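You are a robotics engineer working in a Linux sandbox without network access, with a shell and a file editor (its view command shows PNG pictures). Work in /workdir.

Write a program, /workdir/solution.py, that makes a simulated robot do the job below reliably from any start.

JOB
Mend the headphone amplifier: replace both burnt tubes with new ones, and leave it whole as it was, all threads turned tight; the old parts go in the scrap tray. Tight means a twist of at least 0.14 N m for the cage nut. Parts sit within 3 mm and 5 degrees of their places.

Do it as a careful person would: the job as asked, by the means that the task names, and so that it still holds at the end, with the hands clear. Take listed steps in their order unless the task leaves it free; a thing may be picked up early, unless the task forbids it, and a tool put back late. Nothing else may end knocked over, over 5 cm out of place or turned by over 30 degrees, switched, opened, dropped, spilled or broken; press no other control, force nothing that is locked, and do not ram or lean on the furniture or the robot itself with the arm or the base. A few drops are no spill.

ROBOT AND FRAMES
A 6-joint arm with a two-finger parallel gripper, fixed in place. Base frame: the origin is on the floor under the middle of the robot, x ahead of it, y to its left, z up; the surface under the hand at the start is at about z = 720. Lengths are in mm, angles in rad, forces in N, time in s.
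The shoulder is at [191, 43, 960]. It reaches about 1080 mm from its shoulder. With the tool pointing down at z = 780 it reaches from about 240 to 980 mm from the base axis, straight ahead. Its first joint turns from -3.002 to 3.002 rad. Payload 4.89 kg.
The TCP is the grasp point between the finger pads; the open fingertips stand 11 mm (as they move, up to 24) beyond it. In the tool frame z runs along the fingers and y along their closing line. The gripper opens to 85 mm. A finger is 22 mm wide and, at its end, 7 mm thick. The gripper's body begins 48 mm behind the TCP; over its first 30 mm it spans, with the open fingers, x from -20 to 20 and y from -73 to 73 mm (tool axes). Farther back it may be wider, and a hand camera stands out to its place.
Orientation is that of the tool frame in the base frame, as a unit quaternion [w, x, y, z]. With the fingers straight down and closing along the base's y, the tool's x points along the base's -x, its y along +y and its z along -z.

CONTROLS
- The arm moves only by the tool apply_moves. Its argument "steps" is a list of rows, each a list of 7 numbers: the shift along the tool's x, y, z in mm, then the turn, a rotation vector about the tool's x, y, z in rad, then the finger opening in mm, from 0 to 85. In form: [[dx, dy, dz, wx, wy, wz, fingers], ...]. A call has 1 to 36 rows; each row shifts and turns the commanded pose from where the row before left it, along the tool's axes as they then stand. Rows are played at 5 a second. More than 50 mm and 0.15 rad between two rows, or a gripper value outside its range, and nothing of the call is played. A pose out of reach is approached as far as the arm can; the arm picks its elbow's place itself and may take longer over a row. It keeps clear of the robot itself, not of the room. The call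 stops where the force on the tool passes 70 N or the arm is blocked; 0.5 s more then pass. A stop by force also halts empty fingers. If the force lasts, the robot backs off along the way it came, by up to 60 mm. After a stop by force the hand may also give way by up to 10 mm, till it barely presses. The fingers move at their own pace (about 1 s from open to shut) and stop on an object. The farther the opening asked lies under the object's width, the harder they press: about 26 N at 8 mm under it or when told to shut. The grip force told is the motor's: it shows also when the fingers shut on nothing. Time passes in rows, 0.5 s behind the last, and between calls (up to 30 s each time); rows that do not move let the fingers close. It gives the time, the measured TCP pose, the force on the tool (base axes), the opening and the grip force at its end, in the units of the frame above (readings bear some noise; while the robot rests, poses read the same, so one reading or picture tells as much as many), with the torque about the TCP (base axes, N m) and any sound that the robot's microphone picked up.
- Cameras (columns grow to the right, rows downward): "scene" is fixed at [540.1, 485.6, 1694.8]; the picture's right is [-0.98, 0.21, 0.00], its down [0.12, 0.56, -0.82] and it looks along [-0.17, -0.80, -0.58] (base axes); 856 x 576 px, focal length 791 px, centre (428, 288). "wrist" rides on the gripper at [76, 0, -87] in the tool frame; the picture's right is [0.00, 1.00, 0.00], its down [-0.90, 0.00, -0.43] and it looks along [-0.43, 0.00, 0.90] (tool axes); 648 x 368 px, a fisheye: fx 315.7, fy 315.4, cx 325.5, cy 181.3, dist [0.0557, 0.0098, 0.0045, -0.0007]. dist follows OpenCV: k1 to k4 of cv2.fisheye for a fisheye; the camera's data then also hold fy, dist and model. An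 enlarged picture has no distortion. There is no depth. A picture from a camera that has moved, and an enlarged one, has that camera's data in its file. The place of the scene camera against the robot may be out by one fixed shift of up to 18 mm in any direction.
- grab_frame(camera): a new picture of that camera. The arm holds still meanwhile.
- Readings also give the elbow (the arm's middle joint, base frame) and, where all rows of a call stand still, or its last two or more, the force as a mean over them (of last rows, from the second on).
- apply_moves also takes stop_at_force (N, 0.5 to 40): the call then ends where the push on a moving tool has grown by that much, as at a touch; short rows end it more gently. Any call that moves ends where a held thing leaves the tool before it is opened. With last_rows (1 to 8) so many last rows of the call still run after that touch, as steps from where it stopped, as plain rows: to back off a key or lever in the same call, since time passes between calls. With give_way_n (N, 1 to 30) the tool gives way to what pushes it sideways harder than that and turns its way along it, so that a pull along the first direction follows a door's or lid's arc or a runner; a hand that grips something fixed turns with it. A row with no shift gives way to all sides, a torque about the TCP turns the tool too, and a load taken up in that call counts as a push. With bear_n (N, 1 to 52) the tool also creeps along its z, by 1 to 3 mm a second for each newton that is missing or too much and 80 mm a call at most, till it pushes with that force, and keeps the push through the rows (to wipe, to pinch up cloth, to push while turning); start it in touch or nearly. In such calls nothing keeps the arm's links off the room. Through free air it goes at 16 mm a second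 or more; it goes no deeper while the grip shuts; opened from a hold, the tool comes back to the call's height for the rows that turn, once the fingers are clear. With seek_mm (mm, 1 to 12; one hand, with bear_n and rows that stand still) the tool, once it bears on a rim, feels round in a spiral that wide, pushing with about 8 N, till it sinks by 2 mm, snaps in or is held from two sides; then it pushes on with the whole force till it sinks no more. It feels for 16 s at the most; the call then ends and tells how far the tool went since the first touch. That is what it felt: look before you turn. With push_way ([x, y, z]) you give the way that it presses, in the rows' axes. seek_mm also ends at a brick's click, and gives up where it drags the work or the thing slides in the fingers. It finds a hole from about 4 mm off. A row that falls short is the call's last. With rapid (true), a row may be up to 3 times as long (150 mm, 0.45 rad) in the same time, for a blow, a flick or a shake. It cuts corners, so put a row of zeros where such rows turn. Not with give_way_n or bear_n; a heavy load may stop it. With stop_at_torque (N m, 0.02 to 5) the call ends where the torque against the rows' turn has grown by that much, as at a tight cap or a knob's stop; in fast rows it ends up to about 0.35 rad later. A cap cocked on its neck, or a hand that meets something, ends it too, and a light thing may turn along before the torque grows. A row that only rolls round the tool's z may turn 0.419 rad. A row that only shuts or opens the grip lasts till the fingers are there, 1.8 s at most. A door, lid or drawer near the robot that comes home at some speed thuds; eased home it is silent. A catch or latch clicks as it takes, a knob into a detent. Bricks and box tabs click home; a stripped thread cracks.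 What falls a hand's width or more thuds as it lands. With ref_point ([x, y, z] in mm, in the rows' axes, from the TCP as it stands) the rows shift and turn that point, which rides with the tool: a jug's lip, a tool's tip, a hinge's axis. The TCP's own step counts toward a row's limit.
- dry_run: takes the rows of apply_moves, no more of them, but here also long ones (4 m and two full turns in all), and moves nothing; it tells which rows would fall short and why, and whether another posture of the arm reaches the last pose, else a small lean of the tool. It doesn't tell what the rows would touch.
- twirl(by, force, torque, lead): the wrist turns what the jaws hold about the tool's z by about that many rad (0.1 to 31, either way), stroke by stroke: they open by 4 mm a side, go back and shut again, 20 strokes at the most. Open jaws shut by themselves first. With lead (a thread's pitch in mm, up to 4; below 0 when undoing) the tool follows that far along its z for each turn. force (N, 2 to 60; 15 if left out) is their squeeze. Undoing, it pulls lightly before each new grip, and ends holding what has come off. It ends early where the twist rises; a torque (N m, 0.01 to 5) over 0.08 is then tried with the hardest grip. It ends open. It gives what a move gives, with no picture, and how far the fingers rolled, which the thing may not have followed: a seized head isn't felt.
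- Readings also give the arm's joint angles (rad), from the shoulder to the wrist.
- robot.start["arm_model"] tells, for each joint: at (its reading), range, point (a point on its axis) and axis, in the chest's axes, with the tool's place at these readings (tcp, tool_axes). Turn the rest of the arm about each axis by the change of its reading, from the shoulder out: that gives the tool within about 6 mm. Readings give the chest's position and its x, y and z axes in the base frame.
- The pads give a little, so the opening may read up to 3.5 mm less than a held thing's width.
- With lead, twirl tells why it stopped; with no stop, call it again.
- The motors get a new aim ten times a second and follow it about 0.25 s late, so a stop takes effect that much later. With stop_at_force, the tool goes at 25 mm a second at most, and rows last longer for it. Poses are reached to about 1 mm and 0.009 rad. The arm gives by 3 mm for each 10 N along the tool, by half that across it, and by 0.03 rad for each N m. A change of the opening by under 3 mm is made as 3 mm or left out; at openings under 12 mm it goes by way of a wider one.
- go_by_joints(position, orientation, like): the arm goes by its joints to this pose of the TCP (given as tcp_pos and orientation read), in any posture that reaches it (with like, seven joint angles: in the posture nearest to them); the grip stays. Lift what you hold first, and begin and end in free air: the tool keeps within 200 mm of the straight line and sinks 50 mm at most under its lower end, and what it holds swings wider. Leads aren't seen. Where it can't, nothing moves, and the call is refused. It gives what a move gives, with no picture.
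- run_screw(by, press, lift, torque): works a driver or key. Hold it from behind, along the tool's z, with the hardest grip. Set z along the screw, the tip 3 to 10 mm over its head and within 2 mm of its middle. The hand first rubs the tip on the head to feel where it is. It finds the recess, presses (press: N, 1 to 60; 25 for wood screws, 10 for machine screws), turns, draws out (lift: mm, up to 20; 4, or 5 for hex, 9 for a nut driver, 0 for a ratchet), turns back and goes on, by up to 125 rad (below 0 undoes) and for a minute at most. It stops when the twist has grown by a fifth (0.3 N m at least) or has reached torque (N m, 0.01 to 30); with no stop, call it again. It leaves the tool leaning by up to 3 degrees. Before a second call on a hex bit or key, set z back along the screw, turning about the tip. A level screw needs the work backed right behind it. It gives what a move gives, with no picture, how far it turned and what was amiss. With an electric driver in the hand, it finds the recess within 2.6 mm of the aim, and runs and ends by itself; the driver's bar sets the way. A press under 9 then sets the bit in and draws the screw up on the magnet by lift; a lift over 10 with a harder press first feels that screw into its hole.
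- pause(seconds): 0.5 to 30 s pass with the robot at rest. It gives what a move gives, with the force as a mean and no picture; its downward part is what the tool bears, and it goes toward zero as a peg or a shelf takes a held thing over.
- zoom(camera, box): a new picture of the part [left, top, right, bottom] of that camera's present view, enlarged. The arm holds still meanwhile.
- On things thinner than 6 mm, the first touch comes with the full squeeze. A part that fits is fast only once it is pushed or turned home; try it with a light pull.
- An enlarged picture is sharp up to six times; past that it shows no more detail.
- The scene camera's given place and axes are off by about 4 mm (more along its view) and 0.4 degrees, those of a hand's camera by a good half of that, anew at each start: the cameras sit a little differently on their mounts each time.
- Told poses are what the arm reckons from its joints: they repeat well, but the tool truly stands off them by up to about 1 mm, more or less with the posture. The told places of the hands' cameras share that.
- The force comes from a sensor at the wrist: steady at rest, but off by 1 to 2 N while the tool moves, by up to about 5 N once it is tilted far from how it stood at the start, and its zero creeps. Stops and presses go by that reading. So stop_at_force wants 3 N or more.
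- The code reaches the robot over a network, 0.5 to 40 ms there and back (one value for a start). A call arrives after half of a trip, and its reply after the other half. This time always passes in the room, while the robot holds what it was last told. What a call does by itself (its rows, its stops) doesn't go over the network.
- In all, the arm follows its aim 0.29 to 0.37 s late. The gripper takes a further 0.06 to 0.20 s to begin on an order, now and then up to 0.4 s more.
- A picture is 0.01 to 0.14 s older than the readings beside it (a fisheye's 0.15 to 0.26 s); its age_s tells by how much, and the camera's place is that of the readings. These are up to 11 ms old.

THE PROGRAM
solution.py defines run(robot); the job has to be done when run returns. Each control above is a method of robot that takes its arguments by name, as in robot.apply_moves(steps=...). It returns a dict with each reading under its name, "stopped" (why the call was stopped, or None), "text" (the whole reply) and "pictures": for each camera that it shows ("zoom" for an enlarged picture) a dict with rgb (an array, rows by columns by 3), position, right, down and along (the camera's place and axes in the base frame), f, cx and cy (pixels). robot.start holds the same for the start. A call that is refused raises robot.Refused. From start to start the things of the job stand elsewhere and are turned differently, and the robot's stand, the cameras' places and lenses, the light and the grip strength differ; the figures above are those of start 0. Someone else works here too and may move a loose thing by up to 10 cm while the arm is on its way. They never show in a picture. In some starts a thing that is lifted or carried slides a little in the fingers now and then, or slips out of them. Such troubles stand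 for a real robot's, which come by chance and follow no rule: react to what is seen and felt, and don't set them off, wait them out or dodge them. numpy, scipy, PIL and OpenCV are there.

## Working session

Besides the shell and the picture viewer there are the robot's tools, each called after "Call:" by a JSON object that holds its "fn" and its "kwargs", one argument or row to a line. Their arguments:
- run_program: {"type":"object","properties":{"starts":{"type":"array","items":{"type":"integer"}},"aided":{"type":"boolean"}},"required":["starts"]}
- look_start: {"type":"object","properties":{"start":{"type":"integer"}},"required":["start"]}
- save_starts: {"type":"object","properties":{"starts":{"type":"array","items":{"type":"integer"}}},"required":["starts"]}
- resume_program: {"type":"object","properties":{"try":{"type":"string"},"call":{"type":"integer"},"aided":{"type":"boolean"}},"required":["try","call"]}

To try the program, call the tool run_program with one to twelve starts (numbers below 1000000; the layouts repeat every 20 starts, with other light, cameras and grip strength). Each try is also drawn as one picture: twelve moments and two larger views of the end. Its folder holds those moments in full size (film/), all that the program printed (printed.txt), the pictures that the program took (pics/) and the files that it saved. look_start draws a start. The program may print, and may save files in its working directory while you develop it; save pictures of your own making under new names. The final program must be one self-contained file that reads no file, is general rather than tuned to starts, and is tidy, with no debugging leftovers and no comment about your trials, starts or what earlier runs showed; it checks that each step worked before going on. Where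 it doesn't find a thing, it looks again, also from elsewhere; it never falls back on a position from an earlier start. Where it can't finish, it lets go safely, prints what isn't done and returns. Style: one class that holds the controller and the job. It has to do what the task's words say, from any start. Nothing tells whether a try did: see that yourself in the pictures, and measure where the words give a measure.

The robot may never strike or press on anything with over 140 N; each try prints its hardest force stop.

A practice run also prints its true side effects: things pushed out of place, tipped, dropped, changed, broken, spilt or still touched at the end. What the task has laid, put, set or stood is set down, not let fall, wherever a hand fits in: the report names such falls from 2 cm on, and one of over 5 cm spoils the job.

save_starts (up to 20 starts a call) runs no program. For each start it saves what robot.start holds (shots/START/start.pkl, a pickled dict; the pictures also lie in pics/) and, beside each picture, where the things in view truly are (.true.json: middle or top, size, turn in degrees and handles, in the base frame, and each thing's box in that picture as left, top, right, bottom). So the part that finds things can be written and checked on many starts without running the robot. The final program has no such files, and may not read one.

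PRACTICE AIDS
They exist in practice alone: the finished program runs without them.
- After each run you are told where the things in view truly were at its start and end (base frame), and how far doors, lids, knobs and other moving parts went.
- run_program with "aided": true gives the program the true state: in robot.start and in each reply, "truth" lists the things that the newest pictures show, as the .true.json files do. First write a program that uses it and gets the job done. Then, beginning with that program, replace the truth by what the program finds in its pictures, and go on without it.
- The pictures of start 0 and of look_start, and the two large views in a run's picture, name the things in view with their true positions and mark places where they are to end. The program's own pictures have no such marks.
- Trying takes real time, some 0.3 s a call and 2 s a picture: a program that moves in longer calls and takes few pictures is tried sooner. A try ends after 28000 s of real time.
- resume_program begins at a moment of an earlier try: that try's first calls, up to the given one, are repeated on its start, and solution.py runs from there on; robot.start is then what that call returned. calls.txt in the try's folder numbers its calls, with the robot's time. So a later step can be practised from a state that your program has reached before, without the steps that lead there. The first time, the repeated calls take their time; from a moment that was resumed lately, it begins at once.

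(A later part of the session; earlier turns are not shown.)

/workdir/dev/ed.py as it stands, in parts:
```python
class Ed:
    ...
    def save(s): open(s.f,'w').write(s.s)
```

```bash
cd /workdir && sed -n 1000,1300p solution.py
```

```text
        self.off_clutter, self.off_tall = -depth_in(clutter), -depth_in(tall)

    def calibrate(self):
        """Learn how the camera truly sits on the hand from three views of the closed amplifier."""
        form, sightings = self.assembly(self.amplifier), []
        for yaw in (np.pi / 2, np.pi, 0):
            self.cross(self.amplifier.local @ level(z=280, yaw=yaw) @ DOWN)
            view = self.hiding(self.look(apply(self.amplifier.local, (0, 10, 157)), 340), *self.family(self.amplifier))
            place, share = measure(view, form, self.amplifier.local, [10, 10, 4, 0, 0, 0.03], 1.6,
                                   [10, 10, 4, 0.01, 0.01, 0.03])
            if share < 0.5:
                self.find(self.amplifier)
                raise RuntimeError("the amplifier was not where it had been seen")
            sightings.append((view, visible_edges(view, form, place)))
        change, place, misfit = solve_mount(sightings, self.amplifier.local)
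        if misfit > 0.6:
            raise RuntimeError("the views of the amplifier do not agree")
        self.mount = self.mount @ change
        self.amplifier.local = level(*place[:2, 3], TABLE, yaw_of(place))

    def check_hold(self, view):
        """See how the held part lies between the fingers: it may have slid or tilted."""
        part = self.held
        view.bodies = view.hand
        middle = height_of(part.form) * 0.8
        form, place = shifted(part.form, 0, 0, -middle), where(part) @ level(z=middle)
        across = 4.9 if part.turns > 2 else 2.1
        start = scan_edges(view, form, raised(place, -2.8), [across, across, 7, 0, 0, 0], 0.7)
        place, share = fit_edges([view], form, place, [3, 3, 5, 0.01, 0.02, 0.01 * (part.turns < 3)], start)
        if share > 0.5:
            part.local = inverse(self.tool) @ place @ level(z=-middle)
        return share > 0.5

    def look_at(self, part, place):
        """An enlarged picture of a part at a pose and of what lies round it."""
        return self.look(apply(place, 0.6 * height_of(part.form) * UP), 216 if part.turns > 2 else 350)

    def inspect(self, part):
        """From just above, see that a part is where it is thought to be, and note its exact place."""
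        view = self.hiding(self.look_at(part, where(part)), part)
        place, share = measure(view, part.form, where(part), [4, 4, 0, 0, 0, 0.03 * (part.turns < 3)], 0.8)
        if share < 0.45:
            raise RuntimeError(f"the {part.name} is not where it should be")
        part.local = part.local @ inverse(where(part)) @ place

    def circle(self, place, z, size=None):
        """Pictures of a place from four sides and from a height, enlarged if a size is given."""
        over, views = level(*place[:2, 3], z), []
        for roll in np.array([2.3, 0.8, -0.8, -2.3]) * (np.sign(self.roll) or 1):
            self.cross(over @ level(yaw=posture(over @ DOWN).bearing - roll) @ level(-60) @ DOWN)
            views.append(self.hiding(self.look(place[:3, 3], size) if size else self.look()))
        return views

    def locate(self, part):
        """Look at where a large part was lost, and see how it lies."""
        views = self.circle(level(*part.local[:2, 3], TABLE + 60), 1060, 340)
        for view in views:
            view.bodies = view.hand + [(TRAY.solids, self.tray.local, 2)]
        bodies, share, place = [(item.form.solids, where(item), -1) for item in self.known()], 0.0, None
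        for radius, attitude in itertools.product((90, 220), part.attitudes):
            if share < 0.7:
                share, place = max((share, place), tumbled(views, attitude, part.local, radius, bodies),
                                   key=lambda found: found[0])
        if share < 0.5:
            raise RuntimeError(f"the {part.name} was not found after it fell")
        return place @ pose((0, 0, 8), (np.pi, 0, 0)) if part is self.retainer and place[2, 2] < 0 else place

    def dropped_back(self, part):
        """Tells whether a lost round part has dropped onto its seat or its first place, and if so notes it there."""
        holder, local = min((self.amplifier, part.seat), part.home,
                            key=lambda rest: apart(where(rest[0]) @ rest[1], part.local))
        place = raised(where(holder) @ local, part.touch)
        if apart(place, part.local) > 60:
            return False
        views = self.circle(place, place[2, 3] + height_of(part.form) + 180, 140)
        start = scan_edges(views[0], part.form, place, [2, 2, 6, 0, 0, 0], 0.8)
        place, share = fit_edges(views, part.form, place, [2, 2, 5, 0.03, 0.03, 0], start)
        if share > 0.5:
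            part.holder, part.local = holder, level(*apply(inverse(where(holder)), place[:3, 3]))
        return share > 0.5

    def table_spots(self, part):
        """Places on the table that have the colour of a lost nut or cap, the likeliest first."""
        views, taken = self.circle(part.local, 1060), [where(item) for item in self.known()]
        region = (self.inland > 5) & (self.off_clutter > -12) & (self.off_tall > 6)
        while True:
            taken.append(colour_search(views, SMALL_PART, (*part.local[:2, 3], TABLE), 350, [0.0], taken, region))
            yield taken[-1]

    def perches(self, part):
        """Places on the flat tops of known things that show the outline of a lost nut or cap, the likeliest first."""
        views = self.circle(level(*part.local[:2, 3], TABLE + 60), 1060, 340)
        tops = np.vstack([
            apply(where(item), np.mgrid[2 - half_x:half_x - 1:2, 2 - half_y:half_y - 1:2, :1].reshape(3, -1).T
                  + [x, y, high])
            for item in self.known() for x, y, half_x, half_y, _, high, is_round in item.form.solids
            if min(half_x, half_y) > 10 and not is_round])
        scores = np.concatenate([roundness(views, chunk + 8 * UP, part.width / 2 + 1)
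                                 for chunk in np.array_split(tops, 10)])
        while True:
            best = tops[scores.argmax()]
            scores[np.linalg.norm(tops - best, axis=1) < 14] = -1
            yield level(*best)

    def locate_small(self, part):
        """Look closely at the places where a lost nut or cap may be, and see how it lies."""
        sources, share, place = (self.table_spots(part), self.perches(part)), 0.0, None
        for source in sources * 5:
            if share < 0.44:
                spot = next(source)
                share, place = max((share, place), resting(self.circle(spot, spot[2, 3] + 220, 120), part.form, spot),
                                   key=lambda found: found[0])
        if share < 0.38:
            raise RuntimeError(f"the {part.name} was not found")
        return place

    # ------------------------------------------------------------ handling

    def approach(self, item, plan):
        """Go over the tool pose that a plan gives, and see from there that the thing it rests on has not moved."""
        for _ in range(4):
            before = item.local
            self.cross(plan(), stoop=True)
            self.find(item)
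            if shift_between(before, item.local) < 10:
                return
        raise RuntimeError(f"the {item.name} keeps moving")

    def best_grip(self, part):
        """The least awkward grip, as a tool pose in the part's frame. A leaning hand reaches farther with a tube."""
        place = where(part)
        height = max(part.grip, TABLE + 1.5 + finger_reach(part.width) - place[2, 3])
        goal = self.tray if any(part is tube for tube in self.burnt) else self.amplifier
        spare = posture(raised(goal.local, 110) @ DOWN).spare
        options = []
        for lean in (0, -0.13, 0.13, -0.26, 0.26, -0.4, 0.4) if part.form is TUBE else (0,):
            for yaw in turns(part.turns):
                grip = level(z=height, yaw=yaw) @ pose(turn=(0, lean, 0)) @ DOWN
                short = max(40 - spare + WRIST * lean, 0)
                stuck = part.turns < 3 and abs(posture(self.amplifier.local @ grip).roll) > ROLL
                options.append((self.strain(place @ grip, part.opening, part) + short ** 2 + 1e4 * stuck, grip))
        return min(options, key=lambda option: option[0])[1]

    def hemmed_in(self, part):
        return self.strain(part.local @ self.best_grip(part), part.opening, part) > CRAMPED

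    def reach_for(self, part):
        """Find a part and bring the open jaws round it."""
        self.opening, before = part.opening, where(part)
        self.approach(part.holder or part, lambda: where(part) @ self.best_grip(part))
        if part.holder is None and apart(before, part.local) > 10 and self.hemmed_in(part):
            raise RuntimeError(f"the {part.name} has been moved close to something")
        grip = self.best_grip(part)
        hover = height_of(part.form) + 55 - grip[2, 3]
        self.go(self.above(where(part) @ grip), within_reach(raised(where(part) @ grip, hover)))
        self.inspect(part)
        target = where(part) @ grip
        self.settle(raised(target, height_of(part.form) + finger_reach(part.opening) + 8 - grip[2, 3]))
        self.feel(target[2, 3] - self.aim[2, 3], 6, step=4)
        if self.tool[2, 3] - target[2, 3] > 3:
            raise RuntimeError(f"the fingers met something over the {part.name}")

    def shut_on(self, part):
        """Shut the jaws on a part, and on two flats if it is a nut."""
        self.jaws(0)
        if abs(self.gap - part.width) > 3:
            raise RuntimeError(f"the jaws did not shut on the {part.name}")
        askew, way = FACE / 2 - np.arccos(min(self.gap / CORNERS, 1)), -np.sign(self.roll) or 1
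        for turn in (askew, FACE - 2 * askew):
            if part.form is NUT and self.gap > FLATS + 0.7 and turn > 0.05:
                self.jaws(part.opening)
                self.play(self.rolling(way * turn) + [self.row()] * 2)
                self.jaws(0)

    def pick(self, part):
        """Take a part off the amplifier, out of the stand or up from the table."""
        self.reach_for(part)
        place, lift = where(part), 15 if part.holder is None else part.lift
        if part.form is NUT and part.holder is self.amplifier:
            self.unscrew(part)
            place[2, 3] = self.tool[2, 3] - part.grip
        else:
            self.shut_on(part)
        if part.turns > 2:
            place = level(*place[:3, 3], posture(self.tool).yaw)
        self.take_up(part, place, lift)

    def take_up(self, part, place, lift):
        """Lift the part that the jaws have shut on at a place."""
        part.holder, part.local = self.hand, inverse(self.tool) @ place
        self.held, self.grasp = part, self.gap
        if self.feel(lift, 30, step=4):
            raise RuntimeError(f"the {part.name} does not come free")

    def let_go(self, holder, place):
        """Leave the held part, which rests at a place on a holder or on the table, and draw the hand back."""
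        part, self.held = self.held, None
        part.holder, part.local = holder, place if holder is None else inverse(where(holder)) @ place
        self.withdraw(part)

    def withdraw(self, part):
        """Open the jaws and draw the hand back from a part."""
        self.jaws(self.gap + PLAY)
        back = where(part)[2, 3] + height_of(part.form) + 58 - self.aim[2, 3]
        self.go(within_reach(self.aim @ level(z=-back)))

    def best_place(self, options):
        """Of (cost, pose) options for the held part, the pose that suits the hand best."""
        part = self.held
        return min(options, key=lambda o: o[0] + self.strain(o[1] @ inverse(part.local), self.gap + PLAY, part))[1]

    def berths(self, part, rest, others):
        """For each way round, the best few places on the free table top for a part, with their costs."""
        blocked = (~self.free | (self.off_clutter < 30)).astype(np.uint8)
        for item, place in others:
            corners = (apply(place, points_in(item.form.solids, 100))[:, :2] - CORNER) / CELL
            hull = cv2.convexHull(np.rint(corners).astype(np.int32))
            margin = 60 if item is self.cage else 10 if item.turns > 2 and part.turns > 2 else 30
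            cv2.fillConvexPoly(blocked, hull, 1)
            cv2.polylines(blocked, [hull], True, 1, int(2 * margin / CELL))
        room = -depth_in(blocked)
        spots = CORNER + 2 * CELL * np.argwhere(room[::2, ::2] > 10)[:, ::-1]
        radius, large = np.linalg.norm(spots - BASE, axis=1), part.turns < 3
        bearing = np.arctan2(*(spots - BASE).T[::-1]) - WRIST_SIDE / np.maximum(radius, 300)
        wrists = spots - WRIST_BACK * np.c_[np.cos(bearing), np.sin(bearing)] + WRIST_SIDE * np.c_[
            np.sin(bearing), -np.cos(bearing)]
        cost = (np.linalg.norm(spots - self.amplifier.local[:2, 3], axis=1) / 4
                + sum(0.5 * np.maximum(100 - on_map(self.off_tall, points), 0) ** 2 for points in (spots, wrists))
                + 10 * np.maximum(np.maximum(400 - radius, radius - 790), 0)
                + 10 * np.maximum(radius * (np.abs(bearing) - SWEEP) + 110, 0)
                + 5 * np.maximum(60 + 70 * large - on_map(self.inland, spots), 0)
                + 0.6 * np.maximum(130 - on_map(np.minimum(self.inland, self.off_tall - 60), spots), 0))
        points = apply(rest, points_in(part.form.solids, 25))
        foot, rest = np.unique(points * [1, 1, 0], axis=0), raised(rest, -points[:, 2].min())
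        options = []
        for yaw in turns(24):
            least = on_map(room, spots[:, None] + apply(level(yaw=yaw), foot)[:, :2]).min(1)
            total = (cost + 2 * large * np.maximum(80 - least, 0) + 0.5 * np.maximum(35 - least, 0) ** 2
                     + 20 * np.maximum(-least, 0) ** 2)
            for _ in range(3):
                best = spots[total.argmin()]
                options.append((total.min(), level(*best, TABLE, yaw) @ rest))
                total += 1e4 * (np.linalg.norm(spots - best, axis=1) < 90)
        return options

    def parking(self):
        """A place on the table for the held part that leaves room for the hand, and for the cage if it is to come."""
        part = self.held
        others = [(item, where(item)) for item in self.known(part)]
        if self.cage.holder is self.amplifier:
            others.append((self.cage, min(self.berths(self.cage, np.eye(4), others), key=lambda option: option[0])[1]))
        rest = self.rest_for(part)
        options = self.berths(part, rest, others)
        if part.turns > 2 and rest[2, 2] < 0.5:
            options = [(cost + self.best_hold(part, place)[0], place) for cost, place in options[::2]]
        return self.best_place(options)

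    def rest_for(self, part):
        """The attitude nearest to upright in which the hand can set the held part down."""
        tool = inverse(part.local)
        if part.turns > 2:
            rests = [pose(turn=unit(tool[:3, 1] * [1, 1, 0]) * quarters * np.pi / 2) for quarters in (0, 1, -1, 2)]
            return next((rest for rest in rests if (rest @ tool)[2, 2] < -np.cos(0.85)), rests[0])
        lean = posture(tool).lean
        return pose(turn=-unit(lean) * max(np.linalg.norm(lean) - (LEAN if part is self.cage else 0.8), 0))

    def set_down(self, holder, place):
        """Lower the held part until it stands at a place, and let it go."""
        part = self.held
        target = place @ inverse(part.local)
        self.go(self.above(target), within_reach(raised(target, 90)))
        if self.creep(raised(target, 22), 8):
            raise RuntimeError(f"the {part.name} met something on its way down")
        touched = self.feel(-42, 4)
        if not touched or where(part)[2, 3] - place[2, 3] > 13:
            raise RuntimeError(f"the {part.name} did not come to stand")
        self.let_go(holder, level(*where(part)[:2, 3], place[2, 3], yaw_of(place)))

    def park(self):
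        """Stand the held part on the table, having seen from above that its place is free."""
        place = self.parking()
        for _ in range(3):
            self.cross(place @ inverse(self.held.local))
            view = self.look()
            rows, columns = np.indices(CELLS)
            near = np.hypot(*(CORNER + CELL * np.dstack([columns, rows]) - place[:2, 3]).transpose(2, 0, 1)) < 170
            self.free &= ~(self.chart(view)[1] & near)
            before, place = place, self.parking()
            if apart(before, place) < 40:
                break
        self.set_down(None, place)

    def shelve(self):
        """Lay the thin retainer across the transformers, where the fingers can reach past its lower edge."""
        def target():
            return self.amplifier.local @ SHELF @ inverse(self.held.local)

        if self.strain(target(), self.gap + PLAY, self.held) > CRAMPED:
            self.park()
        else:
            self.approach(self.amplifier, target)
```

```bash
cd /workdir && sed -n 1300,1580p solution.py
```

```text
            self.approach(self.amplifier, target)
            self.set_down(self.amplifier, self.amplifier.local @ SHELF)

    def scrap(self):
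        """Stand the held tube in the scrap tray."""
        def plan():
            options = [(abs(abs(y) - 35) + abs(x) + 3000 * any(
                apart(level(x, y), other.local) < 45 for other in self.family(self.tray)[1:]),
                self.tray.local @ level(x, y, 4, yaw)) for x in (-18, 0, 18) for y in (-50, -35, 0, 35, 50)
                for yaw in turns(12)]
            return self.best_place(options) @ inverse(self.held.local)

        self.approach(self.tray, plan)
        self.set_down(self.tray, plan() @ self.held.local)

    def mount_part(self):
        """Put the held part on its seat in the amplifier. Where it lands beside it, look again and try round it."""
        part, amplifier = self.held, self.amplifier
        ways = 1 if part.turns < 3 else 24
        places = [amplifier.local @ part.seat @ level(yaw=yaw) for yaw in turns(ways)]
        wound_back = [200 * posture(place @ inverse(part.local)).roll * (part.form is NUT) for place in places]
        seat = inverse(amplifier.local) @ self.best_place(zip(wound_back, places))

        def target():
            return amplifier.local @ seat @ inverse(part.local)

        self.approach(amplifier, target)
        if part is self.cage:
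            self.aim_at(part)
            self.settle(self.above(target()))
            if self.feel(target()[2, 3] + 36 - self.aim[2, 3], 8, step=5):
                raise RuntimeError("the cage met something on its way down")
        for offset in SEEK:
            self.go(raised(target(), 50 if part.form is TUBE else 36))
            self.aim_at(part)
            self.settle(raised(pose((*offset, 0)) @ target(), 24))
            if self.lower_onto(part, seat):
                return
            self.feel(target()[2, 3] + 24 - self.aim[2, 3], 20, step=4)
        raise RuntimeError(f"the {part.name} does not go on")

    def aim_at(self, part):
        """Measure the held part and the amplifier under it in one picture."""
        amplifier = self.amplifier
        view = self.look_at(part, raised(where(part), -10))
        self.check_hold(view)
        self.hiding(view, *self.family(amplifier))
        place, share = measure(view, self.assembly(amplifier), amplifier.local, [3, 3, 0, 0, 0, 0], 0.8,
                               [1, 1, 0, 0, 0, 0.002])
        if share < 0.3:
            raise RuntimeError("the amplifier is not where it should be")
        if part.mate:
            mate = shifted(part.mate, part.seat[0, 3], 0, 0)
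            closer, share = measure(self.hiding(view, amplifier), mate, place, [1.2, 1.2, 0, 0, 0, 0], 0.4)
            place = closer if share > 0.5 else place
        amplifier.local = place

    def lower_onto(self, part, seat):
        """Lower the held part onto its seat, make it fast and let it go; tells whether it went home."""
        place = self.amplifier.local @ seat

        def height():
            return where(part)[2, 3] - place[2, 3]

        self.feel(-height() - 4, 4)
        if height() > part.touch + 2.5:
            self.feel(-height() - 4, 8)
        if height() > part.touch + 2.5:
            self.check_hold(self.look_at(part, where(part)))
        if height() > part.touch + 3.5:
            return False
        if part.form is NUT:
            return self.screw_on(part)
        if part.push and not self.press_home(part):
            return False
        self.let_go(self.amplifier, self.amplifier.local @ part.seat)
        return True

    def press_home(self, part):
        """Push until the part snaps in, or holds against a light pull."""
        for force in (part.push, part.push + 9):
            reply = self.feel(-force / 2 - 6, force, step=1.5)
            if reply and "snap" in str(reply.get("heard")) or self.feel(4, 3, step=1):
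                return True
            self.feel(-8, 4)
        return False

    def recover(self, part):
        """Find a lost part; if it lies askew, on something or hemmed in, set it on the open table and look again."""
        if part.turns > 2 and not self.held and self.dropped_back(part):
            return
        if part.form is TUBE:
            raise RuntimeError(f"the {part.name} has fallen")
        points = points_in(part.form.solids, 300)
        for _ in range(6):
            if self.held:
                self.park()
            part.local = self.locate_small(part) if part.turns > 2 else self.locate(part)
            if np.abs(apply(part.local, points[points[:, 2] == 0])[:, 2] - TABLE).max() < 3:
                part.local = level(*part.local[:2, 3], TABLE, yaw_of(part.local))
                if not self.hemmed_in(part):
                    return
            self.rescue(part)
        raise RuntimeError(f"the {part.name} could not be set straight")

    def best_hold(self, part, place):
        """The least awkward grip on a part that lies askew: its cost, the tool's pose and the jaws' opening."""
        options = []
        for (tips, width, cost), yaw in itertools.product(part.holds, turns(2)):
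            tool = place @ tips @ level(z=finger_reach(width), yaw=yaw) @ DOWN
            if np.linalg.norm(posture(tool).lean) < 0.9:
                cost += sum(self.strain(tool @ level(z=-back), width + 9, part) for back in (0, 25))
                cost += sum(2000 for snag in self.snags if apart(snag, tool) < 8 and snag[:3, 2] @ tool[:3, 2] > 0.98)
                options.append((cost, tool, width + 9))
        if not options:
            raise RuntimeError(f"the {part.name} lies so that it cannot be gripped")
        return min(options, key=lambda option: option[0])

    def rescue(self, part):
        """Take up a part however it lies. The burnt tubes go first if they hem it in."""
        cost, target, self.opening = self.best_hold(part, part.local)
        if part is self.retainer and cost > 2000 and self.burnt[-1].holder is self.amplifier and (
                part.local[2, 3] < TABLE + 85):
            for tube in self.burnt:
                self.move(tube, self.scrap)
            return
        if part.turns > 2 and cost > 5500 and part.local[2, 3] > TABLE + 30:
            raise RuntimeError(f"the {part.name} lies where the fingers cannot reach it")
        self.cross(target @ level(z=-70))
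        self.go(within_reach(target @ level(z=-70)))
        if not self.creep(target @ level(z=-25), 6):
            self.creep(target, 6, step=3)
        width = self.opening - 9
        if np.linalg.norm(self.tool[:3, 3] - target[:3, 3]) < 7:
            if part.turns > 2:
                self.feel(-4, 3, step=0.8)
            self.jaws(0)
        if abs(self.gap - width) > 3:
            self.snags.append(target)
            raise RuntimeError(f"the jaws did not get hold of the {part.name}")
        self.take_up(part, part.local, 100)

    # ------------------------------------------------------------ threads

    def regrip(self, nut, way, height):
        """Open the jaws, roll back by whole flats, centre them at a height over the nut's seat and shut them."""
        self.jaws(nut.opening - 2)
        self.play(self.rolling(-way * FACE * ((ROLL + way * self.roll) // FACE)) + [self.row()])
        miss = apply(inverse(self.tool), where(nut)[:3, 3] + (nut.grip + height) * UP)
        if np.linalg.norm(miss) > 0.9:
            self.play([[*miss, 0, 0, 0, self.opening]])
        self.shut_on(nut)

    def unscrew(self, nut):
        """Turn the nut off stroke by stroke, until a light pull lifts it."""
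        height = 0.0
        for _ in range(13):
            self.regrip(nut, -1, height)
            stroke = ROLL + self.roll
            self.play(self.rolling(-stroke, PITCH))
            height += PITCH * stroke / (2 * np.pi)
            if not self.feel(6, 4, step=1):
                return
        raise RuntimeError("the cage nut does not come off")

    def screw_on(self, nut):
        """Start the nut on its stud and turn it tight; tells whether the thread caught."""
        self.play(self.rolling(ROLL - self.roll, PITCH, 0.3), bear_n=4)
        caught = self.feel(5, 3.5, step=1)
        if not caught:
            self.feel(10, 10)
            return False
        self.held, nut.holder, nut.local = None, self.amplifier, nut.seat
        nut.twist = self.tighten(nut)
        self.withdraw(nut)
        return True

    def tighten(self, nut):
        """Run the nut down in long strokes, then turn it in short steps until it is tight; gives the twist it took."""
        height, zeros, twists, snug = nut.touch - PITCH, [], [0.0], 0
        for _ in range(60):
            if not zeros or self.roll > ROLL - 0.15:
                self.regrip(nut, 1, height)
                height = max(height - PITCH * (ROLL - self.roll) / (2 * np.pi), 0)
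                zeros.append(self.twist)
            if snug:
                self.play(self.rolling(0.07) + [self.row()] * 2)
                twists.append(self.twist - np.median(zeros))
                if twists[-1] > TWIST or np.greater(twists, ENOUGH).sum() >= 3:
                    return max(twists)
                snug = 4 if twists[-1] > 0.06 else snug - 1
            else:
                stopped = self.play(self.rolling(ROLL - self.roll, PITCH), stop_at_torque=0.08)["stopped"]
                snug = 4 if stopped or self.twist - np.median(zeros) > 0.06 else 0
        raise RuntimeError("the cage nut does not come tight")

    # ------------------------------------------------------------ the job

    def persist(self, step, tries=4):
        """Do a step; after a mishap, get the hand clear and do it again."""
        for attempt in range(tries):
            try:
                if attempt:
                    self.draw_back()
                return step()
            except RuntimeError as mishap:
                if attempt == tries - 1:
                    raise
                print(f"Trying again: {mishap}.")

    def draw_back(self):
        """Ease the hand out of wherever it is."""
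        if not self.held:
            self.jaws(min(max(self.gap + 12, 32), 85))
        rise = min(self.above(self.aim)[2, 3] - self.aim[2, 3] + 2, 130)
        with contextlib.suppress(RuntimeError):
            self.creep(within_reach(self.aim @ level(z=-rise)), 30)

    def move(self, part, put):
        """Take a part from wherever it is, put it somewhere and see that it is there."""
        def step():
            try:
                if part.lost:
                    self.recover(part)
                    part.lost = False
                if self.held is not part:
                    self.pick(part)
                put()
                if part.holder is not self.tray:
                    self.inspect(part)
            except RuntimeError:
                if self.held is not part and (part.turns < 3 or part.holder is None):
                    part.holder, part.local, part.lost = None, where(part), True
                raise
        if part.holder is not self.tray:
            self.persist(step, 8)

    def mend(self):
        """Do the whole job in the leaflet's order, and tell how it ended."""
        steps = ([("take off a cage nut", nut, self.park) for nut in self.nuts]
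                 + [("take off the cage", self.cage, self.park)]
                 + [("take off a cap", cap, self.park) for cap in self.caps]
                 + [("take off the retainer", self.retainer, self.shelve)]
                 + [("scrap a burnt tube", tube, self.scrap) for tube in self.burnt]
                 + [("fit a new tube", tube, self.mount_part) for tube in self.new]
                 + [("refit the retainer", self.retainer, self.mount_part)]
                 + [("refit a cap", cap, self.mount_part) for cap in self.caps]
                 + [("refit the cage", self.cage, self.mount_part)]
                 + [("tighten a cage nut", nut, self.mount_part) for nut in self.nuts])
        radii = iter((600, 490, 680))
        try:
            self.persist(lambda: self.survey(next(radii)), 3)
            self.persist(self.calibrate)
            while steps:
                self.move(*steps[0][1:])
                steps.pop(0)
            print("Done. The cage nuts took {:.2f} and {:.2f} N m.".format(*(nut.twist for nut in self.nuts)))
        except (RuntimeError, ValueError, self.robot.Refused) as mishap:
            print(f"Stopped: {mishap}. Not done: {', '.join(step[0] for step in steps)}.")
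        self.retire()

    def retire(self):
        """Put down what is still held and take the hand away."""
        try:
            self.draw_back()
            if self.held:
                self.persist(self.park)
            self.go(within_reach(raised(self.above(self.aim), 100)))
        except (RuntimeError, ValueError, self.robot.Refused) as mishap:
            print(f"The hand could not be cleared: {mishap}.")


def run(robot):
    Mender(robot).mend()
```

```bash
cd /workdir && ls runs/036_start412/pics | grep png | tail -n 45 | tr '\n' ' '; echo; sed -n 315,360p runs/036_start412/calls.txt | cut -c1-100; ls dev | tr '\n' ' '; cat dev/mk.sh
```

```text
328_zoom.png 330_wrist.png 332_zoom.png 341_wrist.png 343_zoom.png 350_zoom.png 352_wrist.png 354_zoom.png 361_wrist.png 363_zoom.png 369_zoom.png 371_wrist.png 373_zoom.png 381_wrist.png 383_zoom.png 387_zoom.png 393_zoom.png 396_zoom.png 398_wrist.png 400_zoom.png 407_wrist.png 409_wrist.png 411_zoom.png 414_wrist.png 416_wrist.png 418_zoom.png 421_wrist.png 423_wrist.png 426_zoom.png 429_wrist.png 431_wrist.png 433_zoom.png 436_wrist.png 438_wrist.png 440_zoom.png 443_wrist.png 445_wrist.png 448_zoom.png 451_wrist.png 453_wrist.png 455_zoom.png 458_wrist.png 460_wrist.png 462_zoom.png 465_wrist.png 
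315 593.4 s grab_frame
316 595.0 s apply_moves
317 595.1 s zoom
318 596.8 s apply_moves
319 600.5 s apply_moves
320 602.5 s apply_moves
321 603.8 s apply_moves
322 605.5 s apply_moves
323 605.5 s zoom
324 609.2 s apply_moves
325 609.3 s grab_frame
326 611.3 s apply_moves
327 611.3 s zoom
328 613.1 s apply_moves
329 614.0 s apply_moves
330 614.9 s apply_moves
331 616.9 s apply_moves
332 618.4 s apply_moves
333 619.8 s apply_moves
334 624.5 s apply_moves
335 624.5 s grab_frame
336 624.7 s zoom
337 626.2 s apply_moves
338 631.1 s apply_moves
339 632.4 s apply_moves
340 632.4 s zoom
341 634.1 s apply_moves
342 635.0 s apply_moves
343 635.8 s apply_moves
344 638.3 s apply_moves
345 640.0 s apply_moves
346 640.1 s zoom
347 641.5 s apply_moves
348 643.1 s apply_moves
349 643.1 s zoom
350 645.6 s apply_moves
351 645.6 s grab_frame
352 648.0 s apply_moves
353 648.0 s zoom
354 649.7 s apply_moves
355 651.6 s apply_moves
356 653.0 s apply_moves
357 654.5 s apply_moves
358 658.6 s apply_moves
359 658.7 s grab_frame
360 664.2 s apply_moves
__pycache__ base.py d2.py dims.py droppics.py drops.py drops2.py e1.py e2.py e3.py e4.py e5.py e6.py ed.py hook.py lg.sh main.py main_009.py main_010.py main_017.py main_018.py main_020.py main_021.py main_022.py main_025.py main_034.py main_035.py mk.sh mon.py mon.sh mont.py off.py perch.py prec.sh rec.sh scen.py small.py sum.sh tools.py vis.py x1.py #!/bin/bash
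cd /workdir; if [ "$1" = final ]; then cp dev/main.py solution.py; else cat dev/main.py dev/hook.py ${1:+dev/$1.py} > solution.py; fi; python3 -m py_compile solution.py && wc -l solution.py
```

```bash
cd /workdir && cat dev/mont.py; python3 - <<'E'
from PIL import Image, ImageDraw
import json
names="381_wrist 383_zoom 387_zoom 393_zoom 396_zoom 400_zoom".split()
ims=[Image.open(f"runs/036_start412/pics/{n}.png").convert("RGB") for n in names]
for n,i in zip(names,ims): print(n,i.size)
W=620
sheet=Image.new("RGB",(W*3,W*2))
for k,(n,i) in enumerate(zip(names,ims)):
    i=i.resize((W,int(W*i.height/i.width)))
    ImageDraw.Draw(i).text((5,5),n,fill=(255,255,0))
    sheet.paste(i,((k%3)*W,(k//3)*W))
sheet.save("/tmp/a.png")
E
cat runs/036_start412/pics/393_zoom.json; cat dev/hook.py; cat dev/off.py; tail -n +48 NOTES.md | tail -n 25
```

```text
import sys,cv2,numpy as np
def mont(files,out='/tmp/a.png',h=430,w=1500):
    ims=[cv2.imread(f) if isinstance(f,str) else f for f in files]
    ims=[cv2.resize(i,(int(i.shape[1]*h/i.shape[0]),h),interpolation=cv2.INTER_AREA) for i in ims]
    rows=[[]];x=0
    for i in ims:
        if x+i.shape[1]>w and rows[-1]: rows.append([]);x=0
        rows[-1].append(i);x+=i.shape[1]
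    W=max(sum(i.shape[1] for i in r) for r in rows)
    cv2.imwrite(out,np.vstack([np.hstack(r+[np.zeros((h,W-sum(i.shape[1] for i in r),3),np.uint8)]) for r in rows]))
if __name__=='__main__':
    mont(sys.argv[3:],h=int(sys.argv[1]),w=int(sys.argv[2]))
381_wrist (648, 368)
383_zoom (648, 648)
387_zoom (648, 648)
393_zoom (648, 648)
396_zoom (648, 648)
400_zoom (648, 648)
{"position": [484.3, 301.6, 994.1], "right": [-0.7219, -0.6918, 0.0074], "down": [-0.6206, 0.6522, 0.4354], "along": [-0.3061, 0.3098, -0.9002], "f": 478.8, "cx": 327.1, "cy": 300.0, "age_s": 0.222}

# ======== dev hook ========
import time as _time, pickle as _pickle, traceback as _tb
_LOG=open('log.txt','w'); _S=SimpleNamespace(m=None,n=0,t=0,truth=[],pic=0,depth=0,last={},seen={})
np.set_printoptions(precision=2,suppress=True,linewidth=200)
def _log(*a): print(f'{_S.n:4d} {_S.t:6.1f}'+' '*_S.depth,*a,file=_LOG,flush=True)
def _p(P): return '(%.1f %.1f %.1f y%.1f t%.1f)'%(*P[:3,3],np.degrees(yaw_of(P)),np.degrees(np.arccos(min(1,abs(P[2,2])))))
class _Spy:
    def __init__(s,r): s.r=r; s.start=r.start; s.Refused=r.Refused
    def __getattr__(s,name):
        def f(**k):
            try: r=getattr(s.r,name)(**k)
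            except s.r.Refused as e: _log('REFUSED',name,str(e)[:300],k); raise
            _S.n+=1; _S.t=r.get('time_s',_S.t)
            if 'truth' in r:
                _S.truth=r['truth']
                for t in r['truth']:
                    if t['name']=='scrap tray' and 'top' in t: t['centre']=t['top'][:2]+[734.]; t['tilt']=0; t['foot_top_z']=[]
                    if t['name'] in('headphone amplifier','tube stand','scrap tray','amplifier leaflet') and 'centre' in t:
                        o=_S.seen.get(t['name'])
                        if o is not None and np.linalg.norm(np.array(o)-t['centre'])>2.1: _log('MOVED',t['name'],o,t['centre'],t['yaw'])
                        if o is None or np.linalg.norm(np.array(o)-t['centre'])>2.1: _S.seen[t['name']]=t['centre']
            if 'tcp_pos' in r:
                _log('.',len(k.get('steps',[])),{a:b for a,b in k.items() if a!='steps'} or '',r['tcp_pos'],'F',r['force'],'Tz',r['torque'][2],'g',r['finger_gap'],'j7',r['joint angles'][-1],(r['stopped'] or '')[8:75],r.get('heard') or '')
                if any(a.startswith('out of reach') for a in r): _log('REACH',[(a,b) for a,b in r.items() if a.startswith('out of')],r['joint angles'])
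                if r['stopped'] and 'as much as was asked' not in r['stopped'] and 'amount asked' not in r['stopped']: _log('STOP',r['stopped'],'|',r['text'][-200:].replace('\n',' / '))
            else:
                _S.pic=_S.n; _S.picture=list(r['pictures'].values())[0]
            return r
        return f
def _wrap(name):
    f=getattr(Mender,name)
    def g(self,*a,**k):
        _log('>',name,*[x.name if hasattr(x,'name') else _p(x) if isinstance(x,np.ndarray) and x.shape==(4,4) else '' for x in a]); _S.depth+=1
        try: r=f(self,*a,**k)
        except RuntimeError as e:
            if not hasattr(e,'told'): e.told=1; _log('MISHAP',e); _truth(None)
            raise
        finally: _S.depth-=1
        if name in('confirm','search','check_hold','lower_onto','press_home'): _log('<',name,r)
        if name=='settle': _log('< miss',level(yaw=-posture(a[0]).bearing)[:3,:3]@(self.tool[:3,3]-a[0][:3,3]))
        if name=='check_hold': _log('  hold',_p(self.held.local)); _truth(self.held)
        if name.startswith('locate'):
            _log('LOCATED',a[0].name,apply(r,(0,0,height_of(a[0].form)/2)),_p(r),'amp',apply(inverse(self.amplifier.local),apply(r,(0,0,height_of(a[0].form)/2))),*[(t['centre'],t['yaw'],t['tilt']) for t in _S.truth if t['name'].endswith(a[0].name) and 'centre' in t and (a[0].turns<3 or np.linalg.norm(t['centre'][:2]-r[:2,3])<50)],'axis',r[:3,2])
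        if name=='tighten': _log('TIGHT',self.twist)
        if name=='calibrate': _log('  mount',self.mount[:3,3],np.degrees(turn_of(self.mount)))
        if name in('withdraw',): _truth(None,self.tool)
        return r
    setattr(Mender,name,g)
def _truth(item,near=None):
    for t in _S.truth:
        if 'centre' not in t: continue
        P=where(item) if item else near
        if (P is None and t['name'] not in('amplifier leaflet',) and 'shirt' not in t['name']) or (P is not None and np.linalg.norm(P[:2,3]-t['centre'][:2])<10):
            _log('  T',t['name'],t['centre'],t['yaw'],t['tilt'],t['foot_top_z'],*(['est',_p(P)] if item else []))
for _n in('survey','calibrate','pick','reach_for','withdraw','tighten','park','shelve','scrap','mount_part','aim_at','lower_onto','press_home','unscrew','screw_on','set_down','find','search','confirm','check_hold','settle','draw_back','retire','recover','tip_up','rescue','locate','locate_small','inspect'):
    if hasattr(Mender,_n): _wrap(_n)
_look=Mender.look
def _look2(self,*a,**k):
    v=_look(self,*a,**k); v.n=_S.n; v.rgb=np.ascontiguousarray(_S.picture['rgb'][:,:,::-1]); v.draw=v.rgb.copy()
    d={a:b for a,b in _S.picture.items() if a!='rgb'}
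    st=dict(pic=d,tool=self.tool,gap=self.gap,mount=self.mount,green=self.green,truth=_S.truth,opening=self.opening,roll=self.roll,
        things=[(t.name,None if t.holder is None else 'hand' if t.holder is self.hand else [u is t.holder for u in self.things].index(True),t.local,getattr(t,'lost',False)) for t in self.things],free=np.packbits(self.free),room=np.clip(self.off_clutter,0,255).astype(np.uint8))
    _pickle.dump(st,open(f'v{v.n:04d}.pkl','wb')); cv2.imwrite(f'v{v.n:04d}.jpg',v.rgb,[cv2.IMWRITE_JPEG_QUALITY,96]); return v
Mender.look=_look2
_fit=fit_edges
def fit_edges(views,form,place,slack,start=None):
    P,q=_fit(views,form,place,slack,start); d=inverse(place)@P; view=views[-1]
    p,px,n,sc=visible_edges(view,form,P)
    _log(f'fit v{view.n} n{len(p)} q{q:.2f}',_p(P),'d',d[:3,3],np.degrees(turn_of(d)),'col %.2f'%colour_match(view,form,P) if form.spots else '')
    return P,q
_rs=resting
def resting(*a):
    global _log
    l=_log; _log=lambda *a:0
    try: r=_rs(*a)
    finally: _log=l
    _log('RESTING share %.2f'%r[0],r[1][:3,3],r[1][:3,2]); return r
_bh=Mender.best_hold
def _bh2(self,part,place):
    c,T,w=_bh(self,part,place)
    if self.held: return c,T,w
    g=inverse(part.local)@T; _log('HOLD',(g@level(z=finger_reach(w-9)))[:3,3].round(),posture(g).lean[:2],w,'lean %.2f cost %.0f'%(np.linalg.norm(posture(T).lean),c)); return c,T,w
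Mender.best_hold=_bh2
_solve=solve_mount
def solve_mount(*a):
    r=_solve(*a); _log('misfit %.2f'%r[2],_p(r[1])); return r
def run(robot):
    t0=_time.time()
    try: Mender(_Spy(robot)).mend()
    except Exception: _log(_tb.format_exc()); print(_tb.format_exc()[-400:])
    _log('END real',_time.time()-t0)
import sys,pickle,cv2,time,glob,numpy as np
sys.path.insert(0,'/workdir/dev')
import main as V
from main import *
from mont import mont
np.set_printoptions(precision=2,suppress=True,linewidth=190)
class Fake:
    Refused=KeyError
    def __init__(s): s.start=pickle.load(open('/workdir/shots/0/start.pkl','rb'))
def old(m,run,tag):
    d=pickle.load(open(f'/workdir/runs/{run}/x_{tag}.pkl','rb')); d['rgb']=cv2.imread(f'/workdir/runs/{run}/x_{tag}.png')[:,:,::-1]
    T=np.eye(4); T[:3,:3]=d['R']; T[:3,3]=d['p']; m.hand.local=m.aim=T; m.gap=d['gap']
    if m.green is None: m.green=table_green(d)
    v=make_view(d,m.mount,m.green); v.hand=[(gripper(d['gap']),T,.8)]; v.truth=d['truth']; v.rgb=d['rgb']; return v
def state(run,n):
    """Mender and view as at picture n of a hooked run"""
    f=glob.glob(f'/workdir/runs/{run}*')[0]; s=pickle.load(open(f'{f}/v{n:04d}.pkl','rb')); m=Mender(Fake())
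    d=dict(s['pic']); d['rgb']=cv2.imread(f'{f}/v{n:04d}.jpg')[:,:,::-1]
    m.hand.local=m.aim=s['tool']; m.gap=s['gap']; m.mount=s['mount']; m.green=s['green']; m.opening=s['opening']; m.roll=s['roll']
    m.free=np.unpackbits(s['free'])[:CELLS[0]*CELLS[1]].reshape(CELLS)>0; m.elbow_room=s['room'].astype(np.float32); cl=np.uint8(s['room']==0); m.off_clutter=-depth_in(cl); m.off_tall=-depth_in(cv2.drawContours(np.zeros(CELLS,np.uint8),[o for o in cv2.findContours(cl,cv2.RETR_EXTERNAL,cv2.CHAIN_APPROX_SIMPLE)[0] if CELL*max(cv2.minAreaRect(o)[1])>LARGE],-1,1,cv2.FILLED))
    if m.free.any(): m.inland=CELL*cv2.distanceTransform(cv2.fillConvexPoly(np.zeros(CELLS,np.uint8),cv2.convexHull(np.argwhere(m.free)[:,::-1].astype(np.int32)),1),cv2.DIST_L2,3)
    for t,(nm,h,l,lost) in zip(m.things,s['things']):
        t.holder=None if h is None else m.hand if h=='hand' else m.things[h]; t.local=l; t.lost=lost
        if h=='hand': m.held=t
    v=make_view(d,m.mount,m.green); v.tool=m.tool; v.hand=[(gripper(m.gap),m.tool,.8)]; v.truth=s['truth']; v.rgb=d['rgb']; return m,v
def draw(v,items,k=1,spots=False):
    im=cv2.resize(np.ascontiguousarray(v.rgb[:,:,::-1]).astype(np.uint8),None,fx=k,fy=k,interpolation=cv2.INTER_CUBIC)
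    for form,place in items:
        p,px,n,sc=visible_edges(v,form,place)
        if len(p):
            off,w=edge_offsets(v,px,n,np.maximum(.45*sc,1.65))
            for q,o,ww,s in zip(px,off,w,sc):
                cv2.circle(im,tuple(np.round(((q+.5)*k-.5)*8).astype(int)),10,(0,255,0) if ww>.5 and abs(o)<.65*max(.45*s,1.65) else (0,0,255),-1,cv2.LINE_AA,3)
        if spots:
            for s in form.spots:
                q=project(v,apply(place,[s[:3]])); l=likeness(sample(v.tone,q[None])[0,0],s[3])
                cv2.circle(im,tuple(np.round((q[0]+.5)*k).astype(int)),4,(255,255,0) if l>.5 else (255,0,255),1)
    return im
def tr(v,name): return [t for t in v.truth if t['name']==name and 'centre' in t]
```

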